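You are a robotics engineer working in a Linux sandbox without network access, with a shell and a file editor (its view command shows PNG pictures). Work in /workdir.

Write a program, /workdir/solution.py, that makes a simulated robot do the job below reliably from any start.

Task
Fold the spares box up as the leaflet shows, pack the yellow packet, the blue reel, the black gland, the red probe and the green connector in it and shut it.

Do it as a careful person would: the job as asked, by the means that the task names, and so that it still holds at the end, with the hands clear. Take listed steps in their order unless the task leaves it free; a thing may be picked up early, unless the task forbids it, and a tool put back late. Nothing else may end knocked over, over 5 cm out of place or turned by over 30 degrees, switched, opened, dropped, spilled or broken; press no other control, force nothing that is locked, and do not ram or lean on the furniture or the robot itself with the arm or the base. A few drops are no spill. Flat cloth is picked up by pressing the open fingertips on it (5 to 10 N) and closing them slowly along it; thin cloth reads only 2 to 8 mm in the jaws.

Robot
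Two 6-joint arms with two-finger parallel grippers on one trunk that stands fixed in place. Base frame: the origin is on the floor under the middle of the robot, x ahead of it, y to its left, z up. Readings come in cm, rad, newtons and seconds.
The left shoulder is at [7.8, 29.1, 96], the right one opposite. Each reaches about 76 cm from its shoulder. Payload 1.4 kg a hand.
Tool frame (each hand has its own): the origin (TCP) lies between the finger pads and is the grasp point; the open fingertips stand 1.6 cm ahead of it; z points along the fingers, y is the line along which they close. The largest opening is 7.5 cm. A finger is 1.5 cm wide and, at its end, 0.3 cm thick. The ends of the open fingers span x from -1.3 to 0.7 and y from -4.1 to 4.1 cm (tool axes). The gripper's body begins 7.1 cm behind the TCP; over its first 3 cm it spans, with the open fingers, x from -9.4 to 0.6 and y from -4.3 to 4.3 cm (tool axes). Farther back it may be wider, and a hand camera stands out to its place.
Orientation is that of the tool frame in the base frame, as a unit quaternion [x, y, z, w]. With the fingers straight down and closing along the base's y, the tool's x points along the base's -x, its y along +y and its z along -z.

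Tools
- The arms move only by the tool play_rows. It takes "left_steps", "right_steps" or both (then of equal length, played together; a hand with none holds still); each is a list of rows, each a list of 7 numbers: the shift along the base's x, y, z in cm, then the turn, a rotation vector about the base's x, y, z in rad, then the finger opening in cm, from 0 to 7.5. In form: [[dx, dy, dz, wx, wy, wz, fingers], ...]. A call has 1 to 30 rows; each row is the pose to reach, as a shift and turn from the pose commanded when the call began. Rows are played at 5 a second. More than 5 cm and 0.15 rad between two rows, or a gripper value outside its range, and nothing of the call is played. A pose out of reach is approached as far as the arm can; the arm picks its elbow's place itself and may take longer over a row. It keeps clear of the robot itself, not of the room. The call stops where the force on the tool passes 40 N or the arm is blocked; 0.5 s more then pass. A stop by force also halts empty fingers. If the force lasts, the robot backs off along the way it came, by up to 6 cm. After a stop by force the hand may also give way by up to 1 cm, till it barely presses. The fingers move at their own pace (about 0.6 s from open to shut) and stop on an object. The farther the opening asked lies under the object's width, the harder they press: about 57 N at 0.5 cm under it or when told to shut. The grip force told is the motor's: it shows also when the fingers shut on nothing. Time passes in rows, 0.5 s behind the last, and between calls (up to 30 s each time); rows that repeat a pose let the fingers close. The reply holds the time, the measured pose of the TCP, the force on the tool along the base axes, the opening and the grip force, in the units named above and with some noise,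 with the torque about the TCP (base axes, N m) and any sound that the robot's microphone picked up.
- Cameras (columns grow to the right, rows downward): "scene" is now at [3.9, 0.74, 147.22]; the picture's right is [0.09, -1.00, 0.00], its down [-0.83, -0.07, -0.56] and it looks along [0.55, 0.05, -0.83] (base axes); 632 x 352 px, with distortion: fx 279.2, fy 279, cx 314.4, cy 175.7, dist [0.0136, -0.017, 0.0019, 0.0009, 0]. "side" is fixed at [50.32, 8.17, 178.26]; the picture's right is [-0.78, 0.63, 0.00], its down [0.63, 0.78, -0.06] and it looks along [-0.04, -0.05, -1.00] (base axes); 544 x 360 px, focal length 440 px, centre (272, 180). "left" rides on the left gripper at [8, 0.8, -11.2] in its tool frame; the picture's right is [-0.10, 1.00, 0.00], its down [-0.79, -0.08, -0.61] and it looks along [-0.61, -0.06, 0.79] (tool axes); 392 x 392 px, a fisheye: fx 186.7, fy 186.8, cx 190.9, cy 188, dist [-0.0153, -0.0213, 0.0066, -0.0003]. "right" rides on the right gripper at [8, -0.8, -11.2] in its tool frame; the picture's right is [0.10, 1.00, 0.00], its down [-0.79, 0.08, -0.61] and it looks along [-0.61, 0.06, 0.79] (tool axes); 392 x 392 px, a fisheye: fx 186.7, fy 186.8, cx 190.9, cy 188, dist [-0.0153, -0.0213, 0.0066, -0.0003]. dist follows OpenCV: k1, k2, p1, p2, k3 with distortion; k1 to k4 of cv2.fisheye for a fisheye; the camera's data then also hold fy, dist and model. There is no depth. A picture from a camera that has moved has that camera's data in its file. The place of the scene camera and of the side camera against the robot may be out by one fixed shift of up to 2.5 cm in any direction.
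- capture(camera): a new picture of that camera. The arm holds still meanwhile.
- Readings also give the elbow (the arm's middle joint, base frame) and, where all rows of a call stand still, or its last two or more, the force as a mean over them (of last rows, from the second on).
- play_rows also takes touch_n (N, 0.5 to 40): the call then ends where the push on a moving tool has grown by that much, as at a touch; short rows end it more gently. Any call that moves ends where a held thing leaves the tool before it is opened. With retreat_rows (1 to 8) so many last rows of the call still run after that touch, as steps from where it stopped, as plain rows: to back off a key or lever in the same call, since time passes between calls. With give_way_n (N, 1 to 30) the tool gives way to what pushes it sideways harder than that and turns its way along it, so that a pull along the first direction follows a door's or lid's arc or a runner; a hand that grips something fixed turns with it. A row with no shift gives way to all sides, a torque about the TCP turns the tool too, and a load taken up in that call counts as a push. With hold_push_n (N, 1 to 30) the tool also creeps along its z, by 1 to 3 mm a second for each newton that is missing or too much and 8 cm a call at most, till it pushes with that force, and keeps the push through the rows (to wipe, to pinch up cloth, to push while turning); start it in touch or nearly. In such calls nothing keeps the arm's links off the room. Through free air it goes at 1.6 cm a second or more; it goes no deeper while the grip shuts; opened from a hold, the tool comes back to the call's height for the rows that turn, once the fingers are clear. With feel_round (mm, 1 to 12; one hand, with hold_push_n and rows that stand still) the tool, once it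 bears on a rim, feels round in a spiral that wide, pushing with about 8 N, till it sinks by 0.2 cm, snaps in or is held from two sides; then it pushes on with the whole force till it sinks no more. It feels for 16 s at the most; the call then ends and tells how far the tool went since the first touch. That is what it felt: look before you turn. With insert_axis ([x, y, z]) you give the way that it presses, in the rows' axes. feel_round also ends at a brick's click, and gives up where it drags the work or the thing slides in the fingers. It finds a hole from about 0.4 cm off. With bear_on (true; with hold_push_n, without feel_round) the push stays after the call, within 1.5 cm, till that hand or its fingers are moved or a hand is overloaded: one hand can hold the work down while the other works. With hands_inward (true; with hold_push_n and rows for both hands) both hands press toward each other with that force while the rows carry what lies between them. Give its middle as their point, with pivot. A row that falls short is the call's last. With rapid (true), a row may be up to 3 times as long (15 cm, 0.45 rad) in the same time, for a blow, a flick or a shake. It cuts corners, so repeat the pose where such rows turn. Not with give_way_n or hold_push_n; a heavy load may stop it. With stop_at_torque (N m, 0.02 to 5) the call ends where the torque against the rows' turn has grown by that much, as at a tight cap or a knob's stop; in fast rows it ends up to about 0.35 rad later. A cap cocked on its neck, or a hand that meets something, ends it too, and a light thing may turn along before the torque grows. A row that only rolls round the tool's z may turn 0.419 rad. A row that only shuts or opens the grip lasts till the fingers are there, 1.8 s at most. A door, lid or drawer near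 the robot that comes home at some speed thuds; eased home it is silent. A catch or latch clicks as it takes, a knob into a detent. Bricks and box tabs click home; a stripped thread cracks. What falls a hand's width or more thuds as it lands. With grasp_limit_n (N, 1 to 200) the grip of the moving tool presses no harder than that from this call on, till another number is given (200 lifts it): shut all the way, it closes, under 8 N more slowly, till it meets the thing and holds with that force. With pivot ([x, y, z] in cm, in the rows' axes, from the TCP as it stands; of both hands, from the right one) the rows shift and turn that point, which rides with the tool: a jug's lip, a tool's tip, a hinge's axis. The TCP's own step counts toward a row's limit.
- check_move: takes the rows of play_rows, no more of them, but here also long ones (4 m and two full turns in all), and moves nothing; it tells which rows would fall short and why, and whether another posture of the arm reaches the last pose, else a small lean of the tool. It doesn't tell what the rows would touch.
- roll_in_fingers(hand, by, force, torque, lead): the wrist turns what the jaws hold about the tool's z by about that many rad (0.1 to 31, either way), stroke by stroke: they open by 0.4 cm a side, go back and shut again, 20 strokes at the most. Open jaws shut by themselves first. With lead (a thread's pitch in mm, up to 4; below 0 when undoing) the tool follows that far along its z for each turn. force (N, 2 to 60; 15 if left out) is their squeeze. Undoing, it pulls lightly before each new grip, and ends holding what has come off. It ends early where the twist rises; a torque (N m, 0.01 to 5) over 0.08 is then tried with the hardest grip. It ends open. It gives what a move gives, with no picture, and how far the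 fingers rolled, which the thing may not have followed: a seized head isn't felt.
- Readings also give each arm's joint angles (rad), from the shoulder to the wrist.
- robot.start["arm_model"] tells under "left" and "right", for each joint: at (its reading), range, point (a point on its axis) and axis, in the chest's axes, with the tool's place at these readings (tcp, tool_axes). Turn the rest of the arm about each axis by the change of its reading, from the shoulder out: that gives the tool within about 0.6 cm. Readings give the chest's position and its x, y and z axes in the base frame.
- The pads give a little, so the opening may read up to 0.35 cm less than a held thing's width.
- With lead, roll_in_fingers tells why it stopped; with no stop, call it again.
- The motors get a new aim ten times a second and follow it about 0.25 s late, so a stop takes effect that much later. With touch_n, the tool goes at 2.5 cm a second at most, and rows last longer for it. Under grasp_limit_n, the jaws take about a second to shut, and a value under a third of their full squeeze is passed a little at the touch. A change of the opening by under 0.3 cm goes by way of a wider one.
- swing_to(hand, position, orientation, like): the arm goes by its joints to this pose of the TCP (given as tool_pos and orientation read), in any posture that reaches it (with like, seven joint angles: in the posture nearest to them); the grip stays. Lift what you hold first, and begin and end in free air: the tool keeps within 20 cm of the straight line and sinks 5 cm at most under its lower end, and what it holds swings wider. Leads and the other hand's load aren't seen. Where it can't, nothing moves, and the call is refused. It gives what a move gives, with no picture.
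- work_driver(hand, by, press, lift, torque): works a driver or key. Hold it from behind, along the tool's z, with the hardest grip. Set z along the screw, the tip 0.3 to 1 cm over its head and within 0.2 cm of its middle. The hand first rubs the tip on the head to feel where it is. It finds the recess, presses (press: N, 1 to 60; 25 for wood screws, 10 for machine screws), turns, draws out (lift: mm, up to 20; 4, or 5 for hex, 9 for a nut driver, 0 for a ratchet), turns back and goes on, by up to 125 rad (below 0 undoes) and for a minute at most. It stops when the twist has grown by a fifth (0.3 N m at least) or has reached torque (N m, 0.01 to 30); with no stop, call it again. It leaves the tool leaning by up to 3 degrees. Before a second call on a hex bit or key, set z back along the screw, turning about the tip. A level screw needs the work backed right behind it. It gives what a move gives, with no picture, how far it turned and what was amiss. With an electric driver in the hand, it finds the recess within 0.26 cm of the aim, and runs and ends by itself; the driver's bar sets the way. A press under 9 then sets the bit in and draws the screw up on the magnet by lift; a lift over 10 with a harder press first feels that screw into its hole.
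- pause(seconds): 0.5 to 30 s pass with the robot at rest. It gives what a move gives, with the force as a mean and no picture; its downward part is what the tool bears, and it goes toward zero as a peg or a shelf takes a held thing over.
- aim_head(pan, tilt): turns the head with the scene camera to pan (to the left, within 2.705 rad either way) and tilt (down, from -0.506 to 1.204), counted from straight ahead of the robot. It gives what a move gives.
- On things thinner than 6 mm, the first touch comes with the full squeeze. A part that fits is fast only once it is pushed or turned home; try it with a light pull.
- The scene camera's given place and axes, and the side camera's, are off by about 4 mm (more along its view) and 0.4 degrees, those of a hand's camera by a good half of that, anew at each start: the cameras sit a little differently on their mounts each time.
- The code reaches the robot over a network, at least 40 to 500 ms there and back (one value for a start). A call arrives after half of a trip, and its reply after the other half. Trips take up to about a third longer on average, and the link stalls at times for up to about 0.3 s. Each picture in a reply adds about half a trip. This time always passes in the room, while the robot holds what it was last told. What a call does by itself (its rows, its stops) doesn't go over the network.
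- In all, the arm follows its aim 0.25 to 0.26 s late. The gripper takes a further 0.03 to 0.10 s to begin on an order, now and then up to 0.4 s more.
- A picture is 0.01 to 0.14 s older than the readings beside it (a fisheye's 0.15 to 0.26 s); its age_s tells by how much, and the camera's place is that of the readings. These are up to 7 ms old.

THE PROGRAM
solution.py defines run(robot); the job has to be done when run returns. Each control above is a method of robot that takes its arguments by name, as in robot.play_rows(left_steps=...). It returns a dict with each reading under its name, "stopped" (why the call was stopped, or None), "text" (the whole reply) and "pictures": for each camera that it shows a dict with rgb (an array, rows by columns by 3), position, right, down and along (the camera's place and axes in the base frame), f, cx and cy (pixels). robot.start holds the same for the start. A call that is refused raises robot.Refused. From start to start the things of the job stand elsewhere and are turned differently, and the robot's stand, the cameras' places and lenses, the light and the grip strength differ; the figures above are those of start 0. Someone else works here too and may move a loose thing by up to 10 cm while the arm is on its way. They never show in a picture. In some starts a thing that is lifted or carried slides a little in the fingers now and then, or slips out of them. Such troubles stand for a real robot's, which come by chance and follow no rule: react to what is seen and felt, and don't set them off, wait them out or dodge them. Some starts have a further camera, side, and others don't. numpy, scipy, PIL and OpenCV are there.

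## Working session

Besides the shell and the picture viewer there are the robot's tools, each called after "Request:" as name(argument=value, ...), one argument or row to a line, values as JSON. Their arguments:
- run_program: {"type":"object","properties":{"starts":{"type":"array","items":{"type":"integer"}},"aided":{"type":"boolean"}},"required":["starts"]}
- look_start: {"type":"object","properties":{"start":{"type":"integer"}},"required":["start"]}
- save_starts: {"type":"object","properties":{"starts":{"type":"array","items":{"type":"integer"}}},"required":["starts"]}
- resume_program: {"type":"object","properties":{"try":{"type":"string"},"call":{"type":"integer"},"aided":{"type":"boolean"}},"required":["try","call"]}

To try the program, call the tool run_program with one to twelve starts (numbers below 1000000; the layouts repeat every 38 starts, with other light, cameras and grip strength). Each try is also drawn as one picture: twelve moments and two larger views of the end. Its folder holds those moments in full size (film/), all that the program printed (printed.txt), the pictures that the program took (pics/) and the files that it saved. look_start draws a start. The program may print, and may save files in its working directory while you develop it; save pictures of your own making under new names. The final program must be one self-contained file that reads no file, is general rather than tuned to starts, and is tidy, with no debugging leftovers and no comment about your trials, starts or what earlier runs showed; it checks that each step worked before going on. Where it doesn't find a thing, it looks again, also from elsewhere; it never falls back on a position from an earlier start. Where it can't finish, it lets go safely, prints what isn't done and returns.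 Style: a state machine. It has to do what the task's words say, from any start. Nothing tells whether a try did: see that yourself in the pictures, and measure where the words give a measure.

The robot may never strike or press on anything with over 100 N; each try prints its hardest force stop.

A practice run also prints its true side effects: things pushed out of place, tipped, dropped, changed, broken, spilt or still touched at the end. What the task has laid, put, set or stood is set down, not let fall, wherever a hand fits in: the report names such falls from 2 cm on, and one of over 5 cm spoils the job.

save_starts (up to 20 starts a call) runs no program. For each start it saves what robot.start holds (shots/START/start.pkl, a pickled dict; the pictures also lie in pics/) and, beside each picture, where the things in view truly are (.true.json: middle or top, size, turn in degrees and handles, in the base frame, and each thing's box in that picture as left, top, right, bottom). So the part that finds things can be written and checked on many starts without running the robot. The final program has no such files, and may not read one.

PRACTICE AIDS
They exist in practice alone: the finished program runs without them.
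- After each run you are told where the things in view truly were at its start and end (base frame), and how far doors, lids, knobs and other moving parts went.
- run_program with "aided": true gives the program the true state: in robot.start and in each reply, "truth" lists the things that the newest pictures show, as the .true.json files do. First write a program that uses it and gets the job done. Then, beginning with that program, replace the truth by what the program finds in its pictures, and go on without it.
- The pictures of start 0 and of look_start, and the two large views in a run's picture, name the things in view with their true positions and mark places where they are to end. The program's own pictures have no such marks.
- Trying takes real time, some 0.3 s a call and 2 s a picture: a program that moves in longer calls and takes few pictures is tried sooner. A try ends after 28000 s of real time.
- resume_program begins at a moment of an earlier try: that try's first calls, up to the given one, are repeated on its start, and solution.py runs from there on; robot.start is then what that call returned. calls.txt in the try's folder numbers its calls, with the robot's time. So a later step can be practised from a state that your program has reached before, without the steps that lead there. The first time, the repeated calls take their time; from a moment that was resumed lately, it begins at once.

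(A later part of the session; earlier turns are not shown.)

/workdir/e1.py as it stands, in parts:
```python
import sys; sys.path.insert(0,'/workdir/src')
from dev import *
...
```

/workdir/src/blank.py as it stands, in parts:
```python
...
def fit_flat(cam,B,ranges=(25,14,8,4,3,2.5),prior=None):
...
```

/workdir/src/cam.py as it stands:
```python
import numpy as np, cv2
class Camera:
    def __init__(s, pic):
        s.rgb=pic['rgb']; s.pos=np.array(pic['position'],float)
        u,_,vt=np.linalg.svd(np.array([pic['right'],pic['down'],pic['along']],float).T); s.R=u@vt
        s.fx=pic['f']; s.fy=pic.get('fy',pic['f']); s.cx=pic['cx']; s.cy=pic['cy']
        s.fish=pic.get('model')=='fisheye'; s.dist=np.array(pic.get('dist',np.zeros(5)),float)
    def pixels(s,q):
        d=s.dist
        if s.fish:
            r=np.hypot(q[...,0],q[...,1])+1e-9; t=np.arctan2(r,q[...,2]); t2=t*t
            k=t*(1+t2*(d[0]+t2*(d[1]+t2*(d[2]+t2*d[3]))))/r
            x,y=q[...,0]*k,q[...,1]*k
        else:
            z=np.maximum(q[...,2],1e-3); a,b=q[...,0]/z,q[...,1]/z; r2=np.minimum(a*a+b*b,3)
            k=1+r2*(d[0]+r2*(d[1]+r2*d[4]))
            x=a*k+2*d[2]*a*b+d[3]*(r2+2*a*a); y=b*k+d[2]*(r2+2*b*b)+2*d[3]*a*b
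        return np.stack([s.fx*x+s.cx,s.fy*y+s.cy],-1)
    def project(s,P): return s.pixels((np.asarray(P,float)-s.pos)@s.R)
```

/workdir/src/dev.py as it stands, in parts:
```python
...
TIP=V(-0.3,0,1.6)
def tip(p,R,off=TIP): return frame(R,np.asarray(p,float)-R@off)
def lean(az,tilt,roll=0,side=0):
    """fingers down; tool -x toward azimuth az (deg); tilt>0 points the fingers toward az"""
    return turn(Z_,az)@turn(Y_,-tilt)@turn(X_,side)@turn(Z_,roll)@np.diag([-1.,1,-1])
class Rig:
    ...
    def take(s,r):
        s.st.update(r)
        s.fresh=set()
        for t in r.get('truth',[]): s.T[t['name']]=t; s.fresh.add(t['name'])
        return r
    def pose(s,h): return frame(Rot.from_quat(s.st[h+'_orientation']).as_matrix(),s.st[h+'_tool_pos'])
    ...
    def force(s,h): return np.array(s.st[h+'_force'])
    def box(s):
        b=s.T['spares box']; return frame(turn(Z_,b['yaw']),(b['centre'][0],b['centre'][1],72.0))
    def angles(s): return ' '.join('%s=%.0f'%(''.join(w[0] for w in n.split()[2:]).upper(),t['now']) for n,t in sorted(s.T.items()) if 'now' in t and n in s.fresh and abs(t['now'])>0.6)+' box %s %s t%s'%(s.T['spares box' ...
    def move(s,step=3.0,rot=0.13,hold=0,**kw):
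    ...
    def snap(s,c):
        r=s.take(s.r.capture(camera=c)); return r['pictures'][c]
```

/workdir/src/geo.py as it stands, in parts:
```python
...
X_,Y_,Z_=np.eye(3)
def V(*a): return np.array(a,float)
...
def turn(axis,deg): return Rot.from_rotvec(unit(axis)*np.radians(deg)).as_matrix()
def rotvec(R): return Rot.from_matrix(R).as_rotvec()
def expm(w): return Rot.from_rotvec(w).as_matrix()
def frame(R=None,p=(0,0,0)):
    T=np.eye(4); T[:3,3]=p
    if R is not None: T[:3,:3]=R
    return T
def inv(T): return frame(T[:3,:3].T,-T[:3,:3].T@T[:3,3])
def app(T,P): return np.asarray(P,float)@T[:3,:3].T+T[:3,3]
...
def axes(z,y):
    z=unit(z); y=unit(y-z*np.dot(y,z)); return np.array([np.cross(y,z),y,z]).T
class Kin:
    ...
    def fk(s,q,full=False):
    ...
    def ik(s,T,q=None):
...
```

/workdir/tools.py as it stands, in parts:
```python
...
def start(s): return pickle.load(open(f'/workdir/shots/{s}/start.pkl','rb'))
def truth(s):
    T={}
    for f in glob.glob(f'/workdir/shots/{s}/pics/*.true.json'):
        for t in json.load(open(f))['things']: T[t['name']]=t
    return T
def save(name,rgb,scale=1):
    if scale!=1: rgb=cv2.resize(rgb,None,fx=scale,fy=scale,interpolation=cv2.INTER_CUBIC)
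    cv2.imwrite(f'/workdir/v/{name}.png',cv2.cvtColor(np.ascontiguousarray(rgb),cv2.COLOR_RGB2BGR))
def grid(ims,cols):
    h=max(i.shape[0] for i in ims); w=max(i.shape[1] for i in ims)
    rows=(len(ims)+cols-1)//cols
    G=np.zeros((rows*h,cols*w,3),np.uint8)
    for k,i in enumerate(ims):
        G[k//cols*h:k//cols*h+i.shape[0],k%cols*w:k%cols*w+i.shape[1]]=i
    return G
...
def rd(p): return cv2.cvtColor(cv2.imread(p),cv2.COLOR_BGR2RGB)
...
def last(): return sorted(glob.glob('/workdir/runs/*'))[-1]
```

View /workdir/v/a.png

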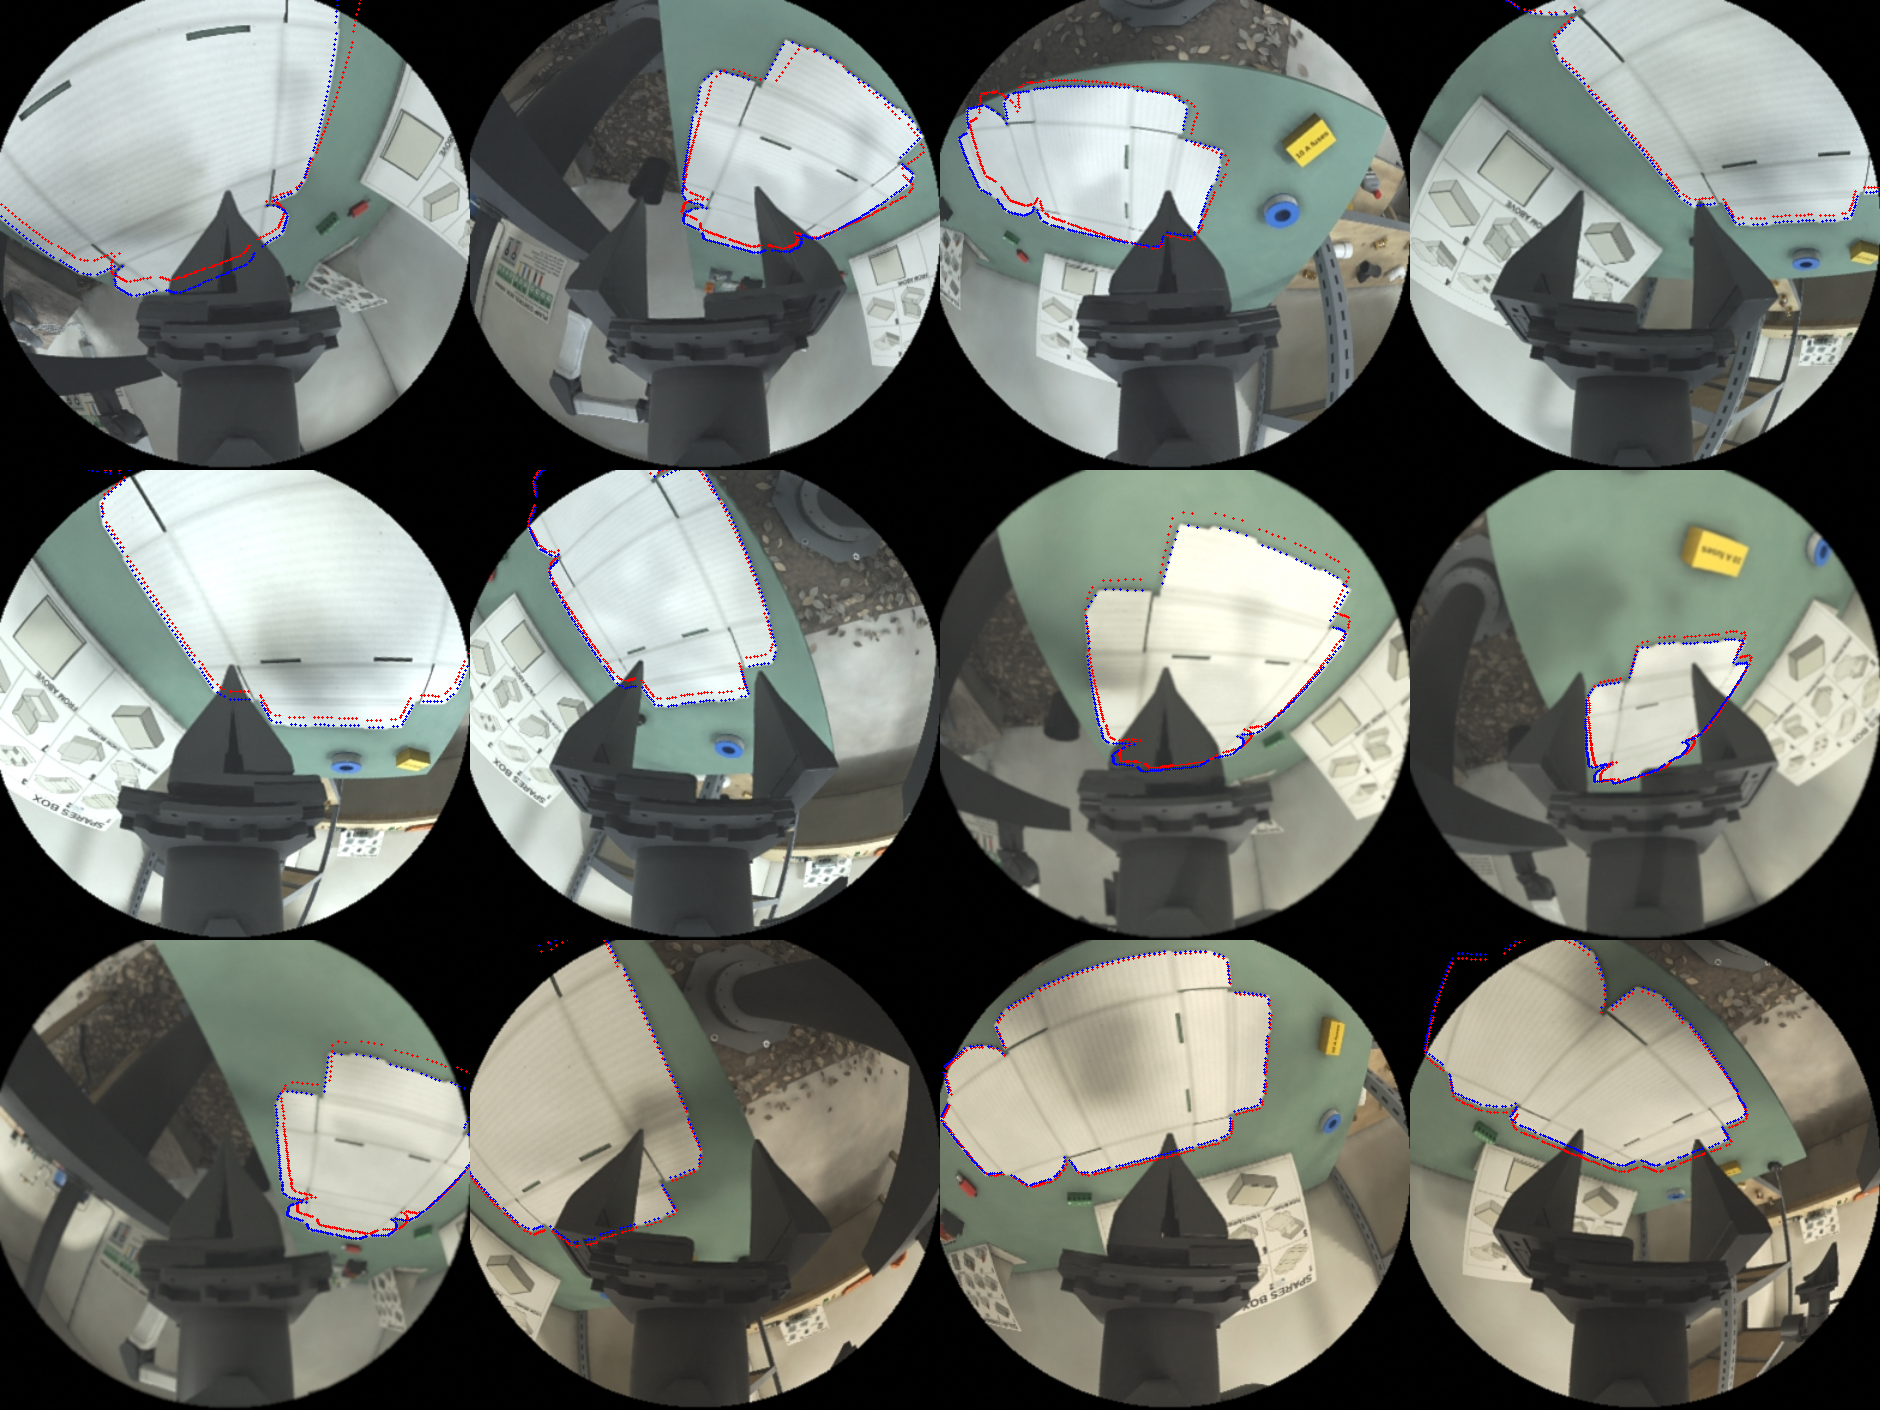

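```bash
cd /workdir; cat > an2.py <<'E'
from tools import *
import sys; sys.path.insert(0,'src')
from dev import *; from blank import *
from scipy.optimize import least_squares
for run in sys.argv[1:]:
  out,am=pickle.load(open(run+'/cal.pkl','rb'))
  for hh in ('left','right'):
    kin=Kin(am[hh],frame(None,(0,0,96))); D=[]; qp=None
    for h,T,r,pc,B in out:
        if h!=hh: continue
        cam=Camera(pc); B1,n,dg=fit_flat(cam,B)
        M=frame(Rot.from_quat(r[h+'_orientation']).as_matrix(),r[h+'_tool_pos'])
        q=np.array(r[h+'_joint angles'])[[0,1,3,4,5,6]]; qc,_=kin.ik(T,q); qm,_=kin.ik(M,q)
        if n>80: D.append((qm,M,inv(B1)@M,np.sign(qc-qm),qc-qm,kin.fk(q)))
    print(hh,'fk-read',np.abs([d[5][:3,3]-d[1][:3,3] for d in D]).max(0),'joint lag',np.abs([d[4] for d in D]).mean(0)*57.3)
    for mode in (0,1,2,3):
        def f(x,show=False):
            Bx=B@frame(turn(Z_,x[14]),(x[12],x[13],0)); E=[]
            for q,M,BM,sg,_,_ in D:
                dq=x[:6]/57.3
                if mode&1:
                    T,J,P=kin.fk(q,True); A=J[3:].T
                    pts=[P[2],P[3],T[:3,3]-8*T[:3,2]]; ms=[1.5,1.0,0.9]; first=[1,2,5]
                    tq=np.array([sum(m*np.dot(A[i],np.cross(p-P[i],-Z_))*.0981 for p,m,k in zip(pts,ms,first) if i<=k) for i in range(6)])
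                    dq=dq+tq*x[15:21]/57.3
                if mode&2: dq=dq+sg*x[21:27]/57.3
                Tt=kin.fk(q+dq)@frame(expm(x[9:12]/57.3),x[6:9]); Ob=Bx@BM
                E.append(np.r_[Ob[:3,3]-Tt[:3,3],rotvec(Ob[:3,:3]@Tt[:3,:3].T)*57.3])
            E=np.array(E)
            if show: print(' mode',mode,'rms',E.std(0),'dq',x[:6].round(1),'mount',x[6:12].round(2),'box',x[12:15],x[15:21] if mode&1 else '',x[21:] if mode&2 else '')
            return np.r_[(E/V(.07,.07,.07,.25,.25,.25)).ravel(),x/np.r_[[3]*6,[.25]*3,[.3]*3,.05,.05,.3,[.5]*6,[.3]*6]]
        f(least_squares(f,np.zeros(27)).x,True)
E
python3 an2.py runs/004_start0 runs/004_start3
```

```text
left fk-read [0.06 0.06 0.06] joint lag [0.21 0.38 0.34 0.35 0.22 0.34]
 mode 0 rms [0.13 0.12 0.11 0.29 0.14 0.28] dq [ 1.2  0.6 -0.  -0.4  3.4 -3.5] mount [-0.26 -0.06 -0.23 -0.15 -0.2   0.04] box [ 0.16 -0.12 -0.96]  
 mode 1 rms [0.12 0.12 0.1  0.27 0.15 0.28] dq [ 1.2  0.7 -0.4 -0.1  3.4 -3.5] mount [-0.22 -0.08 -0.11 -0.11 -0.15  0.04] box [ 0.12 -0.1  -0.96] [-0.   -0.01  0.02  0.56  0.37 -0.34] 
 mode 2 rms [0.12 0.11 0.11 0.31 0.13 0.25] dq [ 1.1  0.7 -0.2 -0.3  3.4 -3.6] mount [-0.27 -0.07 -0.25 -0.18 -0.22  0.04] box [ 0.13 -0.11 -0.99]  [-0.1  -0.03  0.   -0.06 -0.04 -0.06]
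 mode 3 rms [0.11 0.12 0.1  0.28 0.16 0.25] dq [ 1.1  0.9 -0.7 -0.2  3.4 -3.5] mount [-0.24 -0.1  -0.14 -0.08 -0.19  0.05] box [ 0.1  -0.09 -0.98] [-0.   -0.03  0.07  0.62  0.37 -0.41] [-0.1   0.04  0.04  0.09 -0.02 -0.06]
right fk-read [0.03 0.07 0.06] joint lag [0.18 0.33 0.39 0.32 0.21 0.33]
 mode 0 rms [0.08 0.11 0.07 0.32 0.19 0.24] dq [-0.6  0.4  0.4  0.2 -0.3  0.3] mount [-0.3  -0.1   0.04  0.24  0.07  0.01] box [ 0.1   0.07 -0.84]  
 mode 1 rms [0.07 0.11 0.06 0.31 0.19 0.23] dq [-0.6  0.4 -0.5  0.4 -0.2  0.4] mount [-0.3  -0.1   0.19  0.17  0.09  0.01] box [ 0.08  0.04 -0.9 ] [ 0.   -0.01  0.2   0.19 -0.11  0.11] 
 mode 2 rms [0.07 0.09 0.07 0.33 0.2  0.2 ] dq [-0.5  0.6  0.1  0.2 -0.3  0.3] mount [-0.25 -0.11  0.03  0.17  0.12  0.01] box [ 0.07  0.04 -0.81]  [-0.07 -0.03  0.02 -0.07  0.11 -0.  ]
 mode 3 rms [0.06 0.09 0.06 0.31 0.19 0.2 ] dq [-0.5  0.4 -0.4  0.3 -0.2  0.4] mount [-0.25 -0.1   0.15  0.14  0.16  0.02] box [ 0.07  0.03 -0.87] [-0.   -0.    0.14  0.15  0.07  0.03] [-0.07 -0.02  0.   -0.05  0.1  -0.01]
left fk-read [0.06 0.07 0.06] joint lag [0.14 0.39 0.39 0.27 0.18 0.29]
 mode 0 rms [0.08 0.11 0.14 0.21 0.16 0.21] dq [-0.4  0.3  0.4 -0.7  0.1  2. ] mount [ 0.31  0.19 -0.39 -0.12  0.12 -0.04] box [ 0.06 -0.05 -0.16]  
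 mode 1 rms [0.08 0.1  0.13 0.18 0.12 0.21] dq [-0.4 -0.5  1.  -0.5  0.2  2. ] mount [ 0.33  0.2  -0.23 -0.09  0.13 -0.04] box [ 0.07 -0.05 -0.11] [ 0.    0.06 -0.14  0.57  0.01 -0.2 ] 
 mode 2 rms [0.07 0.08 0.13 0.2  0.16 0.18] dq [-0.4  0.3  0.4 -0.7  0.1  2. ] mount [ 0.3   0.21 -0.38 -0.13  0.15 -0.04] box [ 0.05 -0.04 -0.18]  [-0.11  0.06  0.04  0.02  0.1  -0.07]
 mode 3 rms [0.06 0.08 0.12 0.18 0.13 0.17] dq [-0.4 -0.4  1.  -0.4  0.1  2. ] mount [ 0.32  0.22 -0.23 -0.12  0.14 -0.04] box [ 0.04 -0.03 -0.14] [ 0.    0.06 -0.16  0.64  0.07 -0.3 ] [-0.11  0.04  0.08  0.05  0.08 -0.09]
right fk-read [0.07 0.07 0.08] joint lag [0.14 0.38 0.39 0.26 0.23 0.24]
 mode 0 rms [0.1  0.09 0.11 0.24 0.27 0.24] dq [-0.1 -0.1  1.2 -2.  -0.6 -0.6] mount [-0.12  0.07 -0.39  0.47 -0.37 -0.01] box [-0.12 -0.09 -0.01]  
 mode 1 rms [0.1  0.09 0.08 0.23 0.21 0.22] dq [-0.1 -2.   1.4 -2.2 -0.5 -0.5] mount [-0.09  0.03 -0.18  0.36 -0.15 -0.01] box [-0.07 -0.06 -0.06] [ 0.    0.11  0.09  0.18  0.51 -0.21] 
 mode 2 rms [0.09 0.06 0.11 0.22 0.25 0.21] dq [-0.1 -0.3  1.4 -2.1 -0.6 -0.5] mount [-0.08  0.02 -0.4   0.5  -0.29 -0.01] box [-0.09 -0.07 -0.07]  [-0.11  0.04 -0.05 -0.11 -0.01  0.03]
 mode 3 rms [0.09 0.06 0.09 0.23 0.21 0.2 ] dq [-0.  -1.9  1.5 -2.3 -0.6 -0.4] mount [-0.03 -0.01 -0.25  0.43 -0.13 -0.  ] box [-0.05 -0.04 -0.09] [ 0.    0.11  0.05  0.17  0.55 -0.27] [-0.11 -0.02 -0.01 -0.07 -0.    0.03]
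```

```bash
cd /workdir
cat >> src/dev.py <<'E'
import os
from blank import fit_flat
from scipy.optimize import least_squares
class CRig(Rig):
    """poses are true poses (joint offsets applied)"""
    def __init__(s,robot,key):
        s.dq={h:np.zeros(6) for h in ('left','right')}; s.mount={h:np.eye(4) for h in s.dq}; s.f='/workdir/cal/%s.pkl'%key
        if os.path.exists(s.f): s.dq,s.mount,s.Bc=pickle.load(open(s.f,'rb'))
        super().__init__(robot)
    def real(s,h):
        k=s.kin[h]; q=s.q(h); return k.fk(q+s.dq[h])@inv(k.fk(q))@s.pose(h)
    def aim(s,h,T):
        k=s.kin[h]; q,e=k.ik(T,s.q(h))
        if e>.1: print('  ik err',h,e,q)
        return k.fk(q-s.dq[h])@inv(k.fk(q))@T
    def go(s,**kw):
        for h in ('left','right'):
            if h in kw:
                p=kw[h] if isinstance(kw[h],list) else [kw[h]]
                kw[h]=[(None if w[0] is None else s.aim(h,w[0]),w[1]) if isinstance(w,tuple) else s.aim(h,w) for w in p]
        return s.move(**kw)
    def tipin(s,h,B,off=TIP): return app(inv(B)@s.real(h),off)
    def calibrate(s):
        if os.path.exists(s.f): return
        B=s.box(); D=[]
        for h,sg in (('left',1),('right',-1)):
            o='right' if sg>0 else 'left'
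            s.move(**{o:tip((28,-sg*32,95),lean(0,0))})
            c=app(B,(0,5,0))
            for az,ti,si,dx,dy,z in ((-35,0,0,0,0,86),(25,15,15,4,4,82),(-90,10,-15,0,-6,81),(-35,-15,0,-5,2,80),(-35,25,20,3,-5,84),(0,10,-25,2,4,80),(-80,-10,20,-4,-2,84)):
                T=tip((min(c[0],44)+dx,c[1]+sg*(dy+3),z),lean(sg*az,ti,0,sg*si)); s.move(**{h:(T,0)},hold=2)
                cam=Camera(s.snap(h)); B1,n,dg=fit_flat(cam,B); q,_=s.kin[h].ik(s.pose(h),s.q(h))
                if n>80: D.append((h,q,inv(B1)@s.pose(h)))
        def un(x):
            s.dq={'left':x[:6]/57.3,'right':x[12:18]/57.3}; s.mount={'left':frame(expm(x[9:12]/57.3),x[6:9]),'right':frame(expm(x[21:24]/57.3),x[18:21])}
            s.Bc=B@frame(turn(Z_,x[26]),(x[24],x[25],0))
        def f(x):
            un(x); E=[]
            for h,q,BM in D:
                Tt=s.kin[h].fk(q+s.dq[h])@s.mount[h]; Ob=s.Bc@BM
                E.append(np.r_[Ob[:3,3]-Tt[:3,3],rotvec(Ob[:3,:3]@Tt[:3,:3].T)*57.3])
            s.E=np.array(E)
            return np.r_[(s.E/V(.1,.1,.1,.25,.25,.25)).ravel(),x/np.r_[([1]*3+[2.5]*3+[.25]*3+[.3]*3)*2,.05,.05,.3]]
        x=least_squares(f,np.zeros(27)).x; f(x); print('cal',len(D),s.E.std(0),x)
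        os.makedirs('/workdir/cal',exist_ok=True); pickle.dump((s.dq,s.mount,s.Bc),open(s.f,'wb'))
        s.move(right=tip((28,-32,95),lean(0,0)))
E
cat > solution.py <<'E'
import sys; sys.path.insert(0,'/workdir/src')
from dev import *
def run(robot):
    g=CRig(robot,2); g.calibrate(); B=g.box()
    P=lambda *p:app(B,p)
    def rep(t,h='right'): print(t,g.tipin(h,B),'F',(B[:3,:3].T@g.force(h)).round(1),g.angles())
    RL=lean(-70,15)
    g.go(left=[(tip(P(2,-3,8),RL),0),tip(P(2,-3,1.5),RL)],hold=2); rep('L above','left')
    for z in (.5,0,-.5,-1,-1.5,-2):
        g.go(left=tip(P(2,-3,z),RL),hold=2); rep('L z%.1f'%z,'left')
    R=lean(80,10)
    g.go(right=[(tip(P(-15.5,4,8),R),0),tip(P(-15.5,4,1.5),R)],hold=2); rep('above')
    g.snap('right')
    g.go(right=tip(P(-15.5,4,-.4),R),hold=2); rep('down')
    for x in (-14.5,-13.8,-13.0):
        g.go(right=tip(P(x,4,-.4),R),hold=2); rep('x%.1f'%x)
    for a in (0,10,20,35,50,70,90):
        r=3.8 if a<40 else 3.2
        g.go(right=tip(P(-9.15-r*np.cos(np.radians(a)),4,0.1+4.8*np.sin(np.radians(a))*(1 if a<40 else .75)),R),hold=2); rep('a%d'%a)
        if a in (20,50,90): g.snap('right')
    g.go(right=tip(P(-15,4,4),R),hold=2); rep('back'); g.snap('right'); g.snap('scene')
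    g.take(robot.pause(seconds=10)); rep('wait')
E
```

```text
(no output)
```

Request:
run_program(
  starts=[2],
  aided=true,
)

```text
start 2: the program ran to its end; ended at 121 s after 58 calls; force stops 0; side effects: spares box is still touched; picture: runs/005_start2/film.png
truly, at the start (base frame, cm): spares box middle [32.4, -1.7, 72.1], turned 174.0 degrees; yellow packet middle [46.2, 28.9, 73.0], turned -27.0 degrees; spares box inside top [32.4, -1.9, 72.3], turned 174.0 degrees; blue reel middle [53.8, 11.5, 72.9], turned -170.0 degrees; black gland middle [29.8, 33.9, 73.1], turned 108.0 degrees; red probe middle [55.3, -26.8, 73.0], turned -86.0 degrees; green connector middle [48.9, -15.2, 73.0], turned 36.0 degrees; spares box inner wall middle [33.9, 13.7, 72.1], turned to -0.0 degrees (shut 90.0, open 0.0); spares box wall top middle [33.6, 10.8, 72.1], turned to -0.0 degrees (shut 90.0, open 0.0); spares box front wall middle [33.4, 8.0, 72.1], turned to -0.0 degrees (shut 90.0, open 0.0); spares box left front ear middle [45.0, 6.8, 72.1], turned to -0.0 degrees (shut 90.0, open 0.0); surge arrester socket middle [32.0, -58.5, 74.3], turned -83.0 degrees; spares box right front ear middle [21.7, 9.1, 72.1], turned to -0.0 degrees (shut 90.0, open 0.0); spares box lid flap middle [29.7, -29.3, 72.1], turned to 0.0 degrees (shut 90.0, open 0.0); spares box left side middle [44.1, -2.9, 72.1], turned to -0.0 degrees (shut 90.0, open 0.0); black plug-in fuse middle [30.0, -66.0, 73.1], turned -86.0 degrees
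truly, at the end (base frame, cm): spares box middle [32.4, -1.8, 72.1], turned 174.0 degrees; yellow packet middle [46.2, 28.9, 73.0], turned -27.0 degrees; spares box inside top [32.4, -1.9, 72.3], turned 174.0 degrees; blue reel middle [53.8, 11.5, 72.9], turned -170.0 degrees; black gland middle [29.8, 33.9, 73.1], turned 108.0 degrees; red probe middle [55.3, -26.8, 73.0], turned -86.0 degrees; green connector middle [48.9, -15.2, 73.0], turned 36.0 degrees; spares box front wall middle [33.4, 7.9, 72.1], turned to 0.0 degrees (shut 90.0, open 0.0); spares box left side middle [44.1, -2.9, 72.2], turned to 0.7 degrees (shut 90.0, open 0.0); spares box left back ear middle [43.1, -12.6, 72.2], turned to 0.0 degrees (shut 90.0, open 0.0); spares box wall top middle [33.7, 10.8, 72.2], turned to -0.0 degrees (shut 90.0, open 0.0); spares box right side middle [20.8, -0.6, 72.1], turned to 0.0 degrees (shut 90.0, open 0.0); spares box right front ear middle [21.8, 9.1, 72.2], turned to 0.0 degrees (shut 90.0, open 0.0); spares box inner wall middle [34.0, 13.6, 72.2], turned to -0.0 degrees (shut 90.0, open 0.0); spares box back wall middle [31.5, -11.5, 72.1], turned to 0.0 degrees (shut 90.0, open 0.0); spares box left front ear middle [45.0, 6.8, 72.2], turned to 0.0 degrees (shut 90.0, open 0.0)
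truly, parts that move: spares box inner wall turns from 90 (shut) to 0 (open) degrees: -0 at the start, -0 to -0 on the way, -0 at the end; spares box wall top turns from 90 (shut) to 0 (open) degrees: -0 at the start, -0 to -0 on the way, -0 at the end; spares box front wall turns from 90 (shut) to 0 (open) degrees: -0 at the start, -0 to -0 on the way, 0 at the end; spares box left front ear turns from 90 (shut) to 0 (open) degrees: -0 at the start, -0 to -0 on the way, 0 at the end; spares box right front ear turns from 90 (shut) to 0 (open) degrees: -0 at the start, -0 to -0 on the way, 0 at the end; spares box lid flap turns from 90 (shut) to 0 (open) degrees: 0 at the start, 0 to 0 on the way, 0 at the end; spares box left side turns from 90 (shut) to 0 (open) degrees: -0 at the start, -0 to 2.6 on the way, 0.7 at the end; spares box lid turns from 90 (shut) to 0 (open) degrees: -0 at the start, -0 to -0 on the way, -0 at the end
cal 14 [0.12 0.11 0.11 0.32 0.23 0.19] [ 0.2   1.33 -1.17  0.69  1.81 -1.93 -0.05  0.14 -0.12  0.26  0.5   0.01  0.36  0.21  0.7  -1.42  1.53 -1.66  0.03  0.08  0.09  0.32  0.31 -0.03  0.06 -0.04  0.25]
L above [ 1.78 -3.03  1.8 ] F [-0.3 -0.3  0. ]  box [32.4, -1.7, 72.1] 174.0 t0
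L z0.5 [ 1.8  -3.02  0.76] F [ 0.2 -0.2  0.1]  box [32.4, -1.7, 72.1] 174.0 t0
L z0.0 [ 1.84 -3.01  0.27] F [-0.6  0.   1.1]  box [32.4, -1.7, 72.1] 174.0 t0
L z-0.5 [ 1.82 -3.04  0.22] F [ 2.  -1.5  4.3]  box [32.4, -1.7, 72.1] 174.0 t0
L z-1.0 [ 1.83 -3.05  0.19] F [ 0.6 -1.9  6.9]  box [32.4, -1.7, 72.1] 174.0 t0
L z-1.5 [ 1.84 -3.03  0.14] F [ 1.6 -2.8 11.3]  box [32.4, -1.7, 72.1] 174.0 t0
L z-2.0 [ 1.84 -3.03  0.1 ] F [ 3.1 -3.9 14.2]  box [32.4, -1.7, 72.1] 174.0 t0
above [-15.71   3.97   1.88] F [-0.6 -0.9 -1. ]  box [32.4, -1.7, 72.1] 174.0 t0
down [-15.66   4.02  -0.12] F [-1.1  0.4  0.6]  box [32.4, -1.7, 72.1] 174.0 t0
x-14.5 [-15.43   3.95  -0.2 ] F [-2.2 -0.1  0.2]  box [32.4, -1.7, 72.1] 174.0 t0
x-13.8 [-14.94   3.85  -0.17] F [-0.9 -1.1  1.3]  box [32.4, -1.7, 72.1] 174.0 t0
x-13.0 [-14.45   3.81  -0.16] F [-3.  -1.5 -0.5]  box [32.4, -1.7, 72.1] 174.0 t0
a0 [-14.42   3.85   0.08] F [-3.7  0.5 -0.9] LS=3 box [32.4, -1.7, 72.1] 174.0 t0
a10 [-13.54   4.45   0.65] F [-0.6  0.4  0.2] LS=1 box [32.4, -1.7, 72.1] 174.0 t0
a20 [-12.99   4.3    1.43] F [-0.7 -0.2 -0.3] LS=1 box [32.4, -1.7, 72.1] 174.0 t0
a35 [-12.59   4.28   2.62] F [-2.2  0.6 -1. ] LS=1 box [32.4, -1.7, 72.1] 174.0 t0
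a50 [-11.27   4.35   2.49] F [-1.5 -0.9 -0.5] LS=1 box [32.4, -1.7, 72.1] 174.0 t0
a70 [-10.33   4.34   3.13] F [-2.5 -0.4 -0.6] LS=1 box [32.4, -1.8, 72.1] 174.0 t0
a90 [-9.22  4.28  3.41] F [-1.4 -0.9 -0.3] LS=1 box [32.4, -1.8, 72.1] 174.0 t0
back [-15.     3.98   4.15] F [ 1.2  0.8 -0.1] LS=1 box [32.4, -1.8, 72.1] 174.0 t0
wait [-15.11   3.93   4.2 ] F [0.7 0.3 0.7] LS=1 box [32.4, -1.8, 72.1] 174.0 t0
```

```bash
cd /workdir; cat > solution.py <<'E'
import sys; sys.path.insert(0,'/workdir/src')
from dev import *
def run(robot):
    g=CRig(robot,2); B=g.box(); RB=B[:3,:3]
    P=lambda *p:app(B,p)
    g.move(right=tip((28,-32,95),lean(0,0)))
    RL=lean(-90,25)
    g.go(left=[(tip(P(3,-5,8),RL),0),tip(P(3,-5,1.5),RL)],hold=2)
    g.go(left=tip(P(3,-5,-2),RL),hold=2)
    for si,ti,pre in ((5,20,2),(20,20,2),(35,20,2),(5,20,4),(20,20,4)):
        # tool x toward lid (+Y), tool y along -X or +X
        z=turn(Y_,-si)@turn(X_,-ti)@V(0,0,-1); R=RB@axes(z,-X_)
        if R[:,0]@RB[:,1]<0: R=R@turn(Z_,180)
        off=V(-.3,3.75*np.sign(R[:,1]@RB@-X_),1.6)
        T=lambda *p:tip(P(*p),R,off)
        def rep(t): print(t,g.tipin('right',B,off),'F',(RB.T@g.force('right')).round(1),g.angles())
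        print('---',si,ti,pre)
        g.go(right=[(T(-15.5,4,6),7.5),T(-15.5,4,1.5)],hold=1)
        if si==5 and pre==2: g.snap('right')
        g.go(right=[T(-15.3,4,-.7),T(-14.25+pre,4,-.7)],hold=2,step=1); rep('pre')
        for zz in (0.3,1.0,2.0):
            g.go(right=T(-14.25+pre+max(0,zz-.5)*.3,4,zz),hold=1,step=.5); rep('z%.1f'%zz)
        if g.T['spares box left side']['now']>10:
            for a in (40,60,80,100,120):
                g.go(right=T(-9.15-3.6*np.cos(np.radians(a)),4,3.6*np.sin(np.radians(a))),hold=1,step=1); rep('a%d'%a)
                g.go(right=T(-15,4,3.6),hold=2,step=1); rep('  back')
            g.snap('right'); g.snap('scene')
            g.take(robot.pause(seconds=10)); rep('wait')
            break
E
```

```text
(no output)
```

Request:
run_program(
  starts=[2],
  aided=true,
)

```text
start 2: the program ran to its end; ended at 62 s after 29 calls; force stops 1, the hardest at 40 N; side effects: none; picture: runs/006_start2/film.png
truly, at the start (base frame, cm): spares box middle [32.4, -1.7, 72.1], turned 174.0 degrees; yellow packet middle [46.2, 28.9, 73.0], turned -27.0 degrees; spares box inside top [32.4, -1.9, 72.3], turned 174.0 degrees; blue reel middle [53.8, 11.5, 72.9], turned -170.0 degrees; black gland middle [29.8, 33.9, 73.1], turned 108.0 degrees; red probe middle [55.3, -26.8, 73.0], turned -86.0 degrees; green connector middle [48.9, -15.2, 73.0], turned 36.0 degrees; spares box inner wall middle [33.9, 13.7, 72.1], turned to -0.0 degrees (shut 90.0, open 0.0); spares box wall top middle [33.6, 10.8, 72.1], turned to -0.0 degrees (shut 90.0, open 0.0); spares box front wall middle [33.4, 8.0, 72.1], turned to -0.0 degrees (shut 90.0, open 0.0); spares box left front ear middle [45.0, 6.8, 72.1],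 turned to -0.0 degrees (shut 90.0, open 0.0); surge arrester socket middle [32.0, -58.5, 74.3], turned -83.0 degrees; spares box right front ear middle [21.7, 9.1, 72.1], turned to -0.0 degrees (shut 90.0, open 0.0); spares box lid flap middle [29.7, -29.3, 72.1], turned to 0.0 degrees (shut 90.0, open 0.0); spares box left side middle [44.1, -2.9, 72.1], turned to -0.0 degrees (shut 90.0, open 0.0); black plug-in fuse middle [30.0, -66.0, 73.1], turned -86.0 degrees
truly, at the end (base frame, cm): spares box middle [28.7, -1.0, 72.1], turned 175.0 degrees; yellow packet middle [46.2, 28.9, 73.0], turned -27.0 degrees; spares box inside top [28.6, -1.2, 72.3], turned 175.0 degrees; blue reel middle [53.8, 11.5, 72.9], turned -170.0 degrees; black gland middle [29.8, 33.9, 73.1], turned 108.0 degrees; red probe middle [55.3, -26.8, 73.0], turned -86.0 degrees; green connector middle [48.9, -15.2, 73.0], turned 36.0 degrees; spares box front wall middle [29.6, 8.6, 72.1], turned to -0.0 degrees (shut 90.0, open 0.0); spares box left back ear middle [39.4, -11.8, 72.2], turned to 0.1 degrees (shut 90.0, open 0.0); spares box wall top middle [29.8, 11.5, 72.1], turned to 0.0 degrees (shut 90.0, open 0.0); spares box left side middle [40.3, -2.1, 72.2], turned to 0.1 degrees (shut 90.0, open 0.0); spares box inner wall middle [30.1, 14.3, 72.2], turned to -0.0 degrees (shut 90.0, open 0.0); spares box left front ear middle [41.2, 7.6, 72.2], turned to 0.0 degrees (shut 90.0, open 0.0); spares box back wall middle [27.7, -10.7, 72.1], turned to 0.0 degrees (shut 90.0, open 0.0); spares box right front ear middle [17.9, 9.8, 72.2], turned to 0.1 degrees (shut 90.0, open 0.0); spares box left lid wing middle [37.4, -21.2, 72.2], turned to 0.0 degrees (shut 90.0, open 0.0)
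truly, parts that move: spares box inner wall turns from 90 (shut) to 0 (open) degrees: -0 at the start, -0 to -0 on the way, -0 at the end; spares box wall top turns from 90 (shut) to 0 (open) degrees: -0 at the start, -0 to -0 on the way, 0 at the end; spares box front wall turns from 90 (shut) to 0 (open) degrees: -0 at the start, -0 to -0 on the way, -0 at the end; spares box left front ear turns from 90 (shut) to 0 (open) degrees: -0 at the start, -0 to -0 on the way, 0 at the end; spares box right front ear turns from 90 (shut) to 0 (open) degrees: -0 at the start, -0 to 0.1 on the way, 0.1 at the end; spares box lid flap turns from 90 (shut) to 0 (open) degrees: 0 at the start, 0 to 0 on the way, 0 at the end; spares box left side turns from 90 (shut) to 0 (open) degrees: -0 at the start, -0.1 to 0.1 on the way, 0.1 at the end; spares box lid turns from 90 (shut) to 0 (open) degrees: -0 at the start, -0 to -0 on the way, -0 at the end
  stopped: stopped in row 3 (left hand): the force on the tool passed its limit at 40 N (the readings are from after the stop); the commanded pose is now the measured one
--- 5 20 2
pre [-13.77   3.74  -0.  ] F [-3.1 -0.2  3.1]  box [31.6, -1.5, 72.1] 175.0 t0
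z0.3 [-12.84   4.13   0.07] F [-0.9 -1.1 -0.4]  box [31.1, -1.5, 72.1] 175.0 t0
z1.0 [-12.36   4.27   0.67] F [-1.2 -0.  -0.1]  box [30.9, -1.5, 72.1] 175.0 t0
z2.0 [-12.1    4.2    1.71] F [-0.8 -0.8 -0.2]  box [30.9, -1.5, 72.1] 175.0 t0
--- 20 20 2
pre [-14.62   3.8    0.01] F [-3.3  1.5  2.5]  box [30.9, -1.5, 72.1] 175.0 t0
z0.3 [-12.95   4.21   0.07] F [-1.9 -0.9 -0.3]  box [30.9, -1.5, 72.1] 175.0 t0
z1.0 [-12.52   4.41   0.63] F [-0.4 -0.2 -0.3]  box [30.9, -1.5, 72.1] 175.0 t0
z2.0 [-12.14   4.29   1.54] F [ 0.4 -0.2  0. ]  box [30.9, -1.5, 72.1] 175.0 t0
--- 35 20 2
  ik err right 12.008004170807906 [ 0.37  1.32  0.45  1.54  0.99 -1.33]
  ik err right 1.531022426181429 [ 0.37  1.5   0.3   1.54  0.99 -1.34]
  ! ['right hand out of reach, approached as far as the arm can: row 3 (row 3: joint 4 at its end (1 is at the shoulder); short by 1.7 cm and 0.07 rad)']
  ik err right 6.198179825530903 [ 0.38  1.48  0.41  1.54  0.99 -1.33]
  ! ['right hand out of reach, approached as far as the arm can: row 3 (row 3: joint 4 at its end (1 is at the shoulder); short by 0.9 cm and 0.017 rad)']
pre [-14.64   4.01   3.16] F [0.9 1.3 1.3]  box [30.9, -1.5, 72.1] 175.0 t0
z0.3 [-12.51   4.23   0.29] F [-2.   0.3  1.4]  box [30.9, -1.5, 72.2] 175.0 t0
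z1.0 [-12.21   4.33   0.43] F [-0.9 -0.7 -1.4]  box [30.8, -1.5, 72.2] 174.0 t0
z2.0 [-11.91   4.37   1.4 ] F [2.4 1.1 0.4]  box [30.8, -1.5, 72.2] 174.0 t0
--- 5 20 4
pre [-11.83   3.51   0.04] F [-1.5 -0.8  1.9]  box [28.8, -1.0, 72.1] 175.0 t0
z0.3 [-10.98   3.89   0.02] F [-1.7 -0.5  0.5]  box [28.7, -1.0, 72.1] 175.0 t0
z1.0 [-10.38   4.24   0.45] F [-1.   0.4 -0.9]  box [28.7, -1.0, 72.1] 175.0 t0
z2.0 [-10.5    4.49   1.4 ] F [-2.1 -0.1  0. ]  box [28.7, -1.0, 72.1] 175.0 t0
--- 20 20 4
pre [-13.15   3.58   0.04] F [-3.8  0.6  1.9]  box [28.7, -1.0, 72.1] 175.0 t0
z0.3 [-11.09   4.18   0.07] F [-1.1 -0.3 -0.9]  box [28.7, -1.0, 72.1] 175.0 t0
z1.0 [-10.36   4.42   0.41] F [-1.3 -1.2 -0.3]  box [28.7, -1.0, 72.1] 175.0 t0
z2.0 [-10.14   4.39   1.49] F [-1.6 -1.2 -0.7]  box [28.7, -1.0, 72.1] 175.0 t0
```

```bash
cd /workdir; python3 -c "
from tools import *
import sys; sys.path.insert(0,'src')
from cam import *
f=sorted(glob.glob(last()+'/film/*.png')); print([x[-10:] for x in f])
ims=[rd(f[1]),rd(f[2])]
for s in (5,14):
  for cn in ('scene','side'):
    c=Camera(start(s)['pictures'][cn]); im=c.rgb.copy()
    for x in (10,15,20):
        for y in range(-50,51,5):
            u=c.project([x,y,88]); cv2.circle(im,(int(u[0]),int(u[1])),1,(255,0,0),-1)
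    ims.append(im)
save('a',grid(ims,2))
"
```

```text
['/00_0s.png', '/01_7s.png', '02_12s.png', '03_19s.png', '04_26s.png', '05_32s.png', '06_32s.png', '07_38s.png', '08_46s.png', '09_51s.png', '10_56s.png', '11_62s.png']
```

View /workdir/v/a.png

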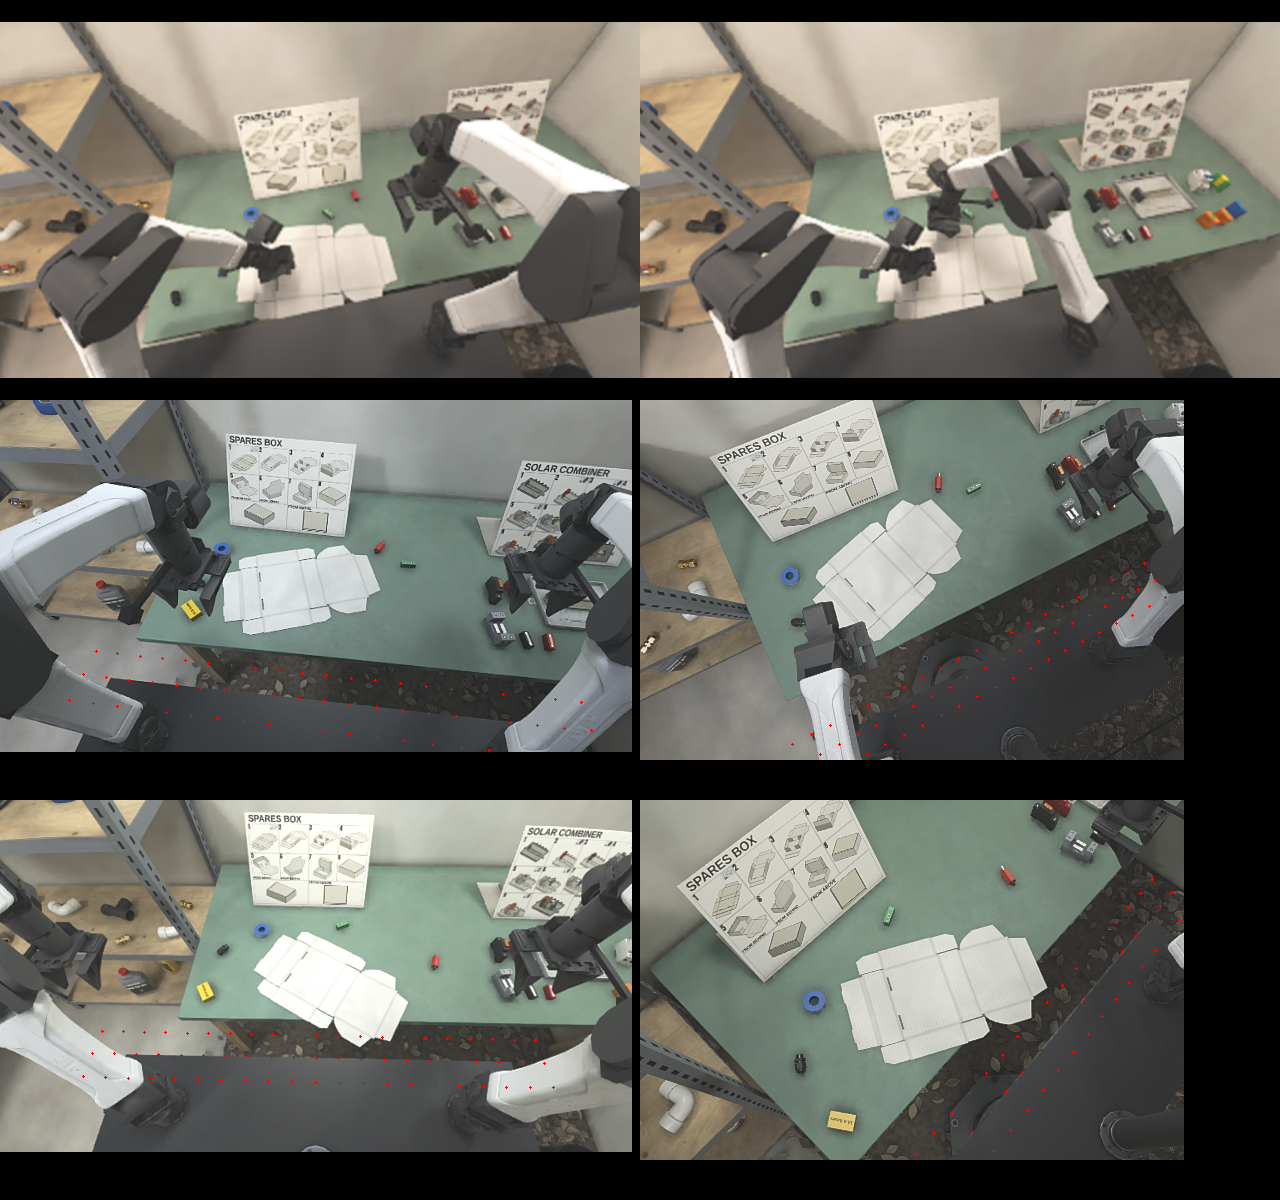

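```bash
cd /workdir; head -5 runs/006_start2/calls.txt; cat > an3.py <<'E'
from tools import *
import sys; sys.path.insert(0,'src')
from dev import *
L=[];Tq=[]
for run in sys.argv[1:]:
  out,am=pickle.load(open(run+'/cal.pkl','rb'))
  for h,T,r,pc,B in out:
    kin=Kin(am[h],frame(None,(0,0,96)))
    M=frame(Rot.from_quat(r[h+'_orientation']).as_matrix(),r[h+'_tool_pos'])
    q=np.array(r[h+'_joint angles'])[[0,1,3,4,5,6]]; qc,_=kin.ik(T,q); qm,_=kin.ik(M,q)
    _,J,_=kin.fk(qm,True); W=np.r_[np.array(r[h+'_force'])/100,r[h+'_ft_torque']]
    L.append(qc-qm); Tq.append(-J.T@W)
L=np.array(L);Tq=np.array(Tq)
for i in range(6): print(i,np.polyfit(L[:,i],Tq[:,i],1),np.corrcoef(L[:,i],Tq[:,i])[0,1].round(2),Tq[:,i].std().round(3))
Kq=np.diag(1/V(80,80,80,10,10,10))
for p,R in (((29.9,3.6,72),lean(-90,25)),((30.6,1.5,72),lean(-70,15))):
    k=Kin(am['left'],frame(None,(0,0,96))); q,e=k.ik(tip(p,R)); _,J,_=k.fk(q,True); C=(J@Kq@J.T)[:3,:3]/100
    print(q,C,np.linalg.inv(C)[2,2],1/C[2,2])
E
python3 an3.py runs/004_start0 runs/004_start3
```

```text
1 1.8 s play_rows
2 6.4 s play_rows
3 7.8 s play_rows
4 11.8 s play_rows
5 12.3 s capture
0 [-5.59  0.  ] -0.09 0.22
1 [-0.24 -0.08] -0.01 0.278
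2 [ 7.1  -0.15] 0.15 0.377
3 [-4.82 -0.1 ] -0.11 0.268
4 [ 3.05 -0.01] 0.14 0.093
5 [1.67 0.  ] 0.26 0.039
[ 0.75  0.57  2.21  0.05  1.26 -0.77] [[ 0.72 -0.23  0.19]
 [-0.23  0.63 -0.23]
 [ 0.19 -0.23  0.2 ]] 10.321753351917879 4.979075698897677
[ 0.85  0.67  1.99  0.24  1.48 -0.36] [[ 0.66 -0.21  0.16]
 [-0.21  0.7  -0.18]
 [ 0.16 -0.18  0.2 ]] 7.513204929916911 5.00797722701444
```

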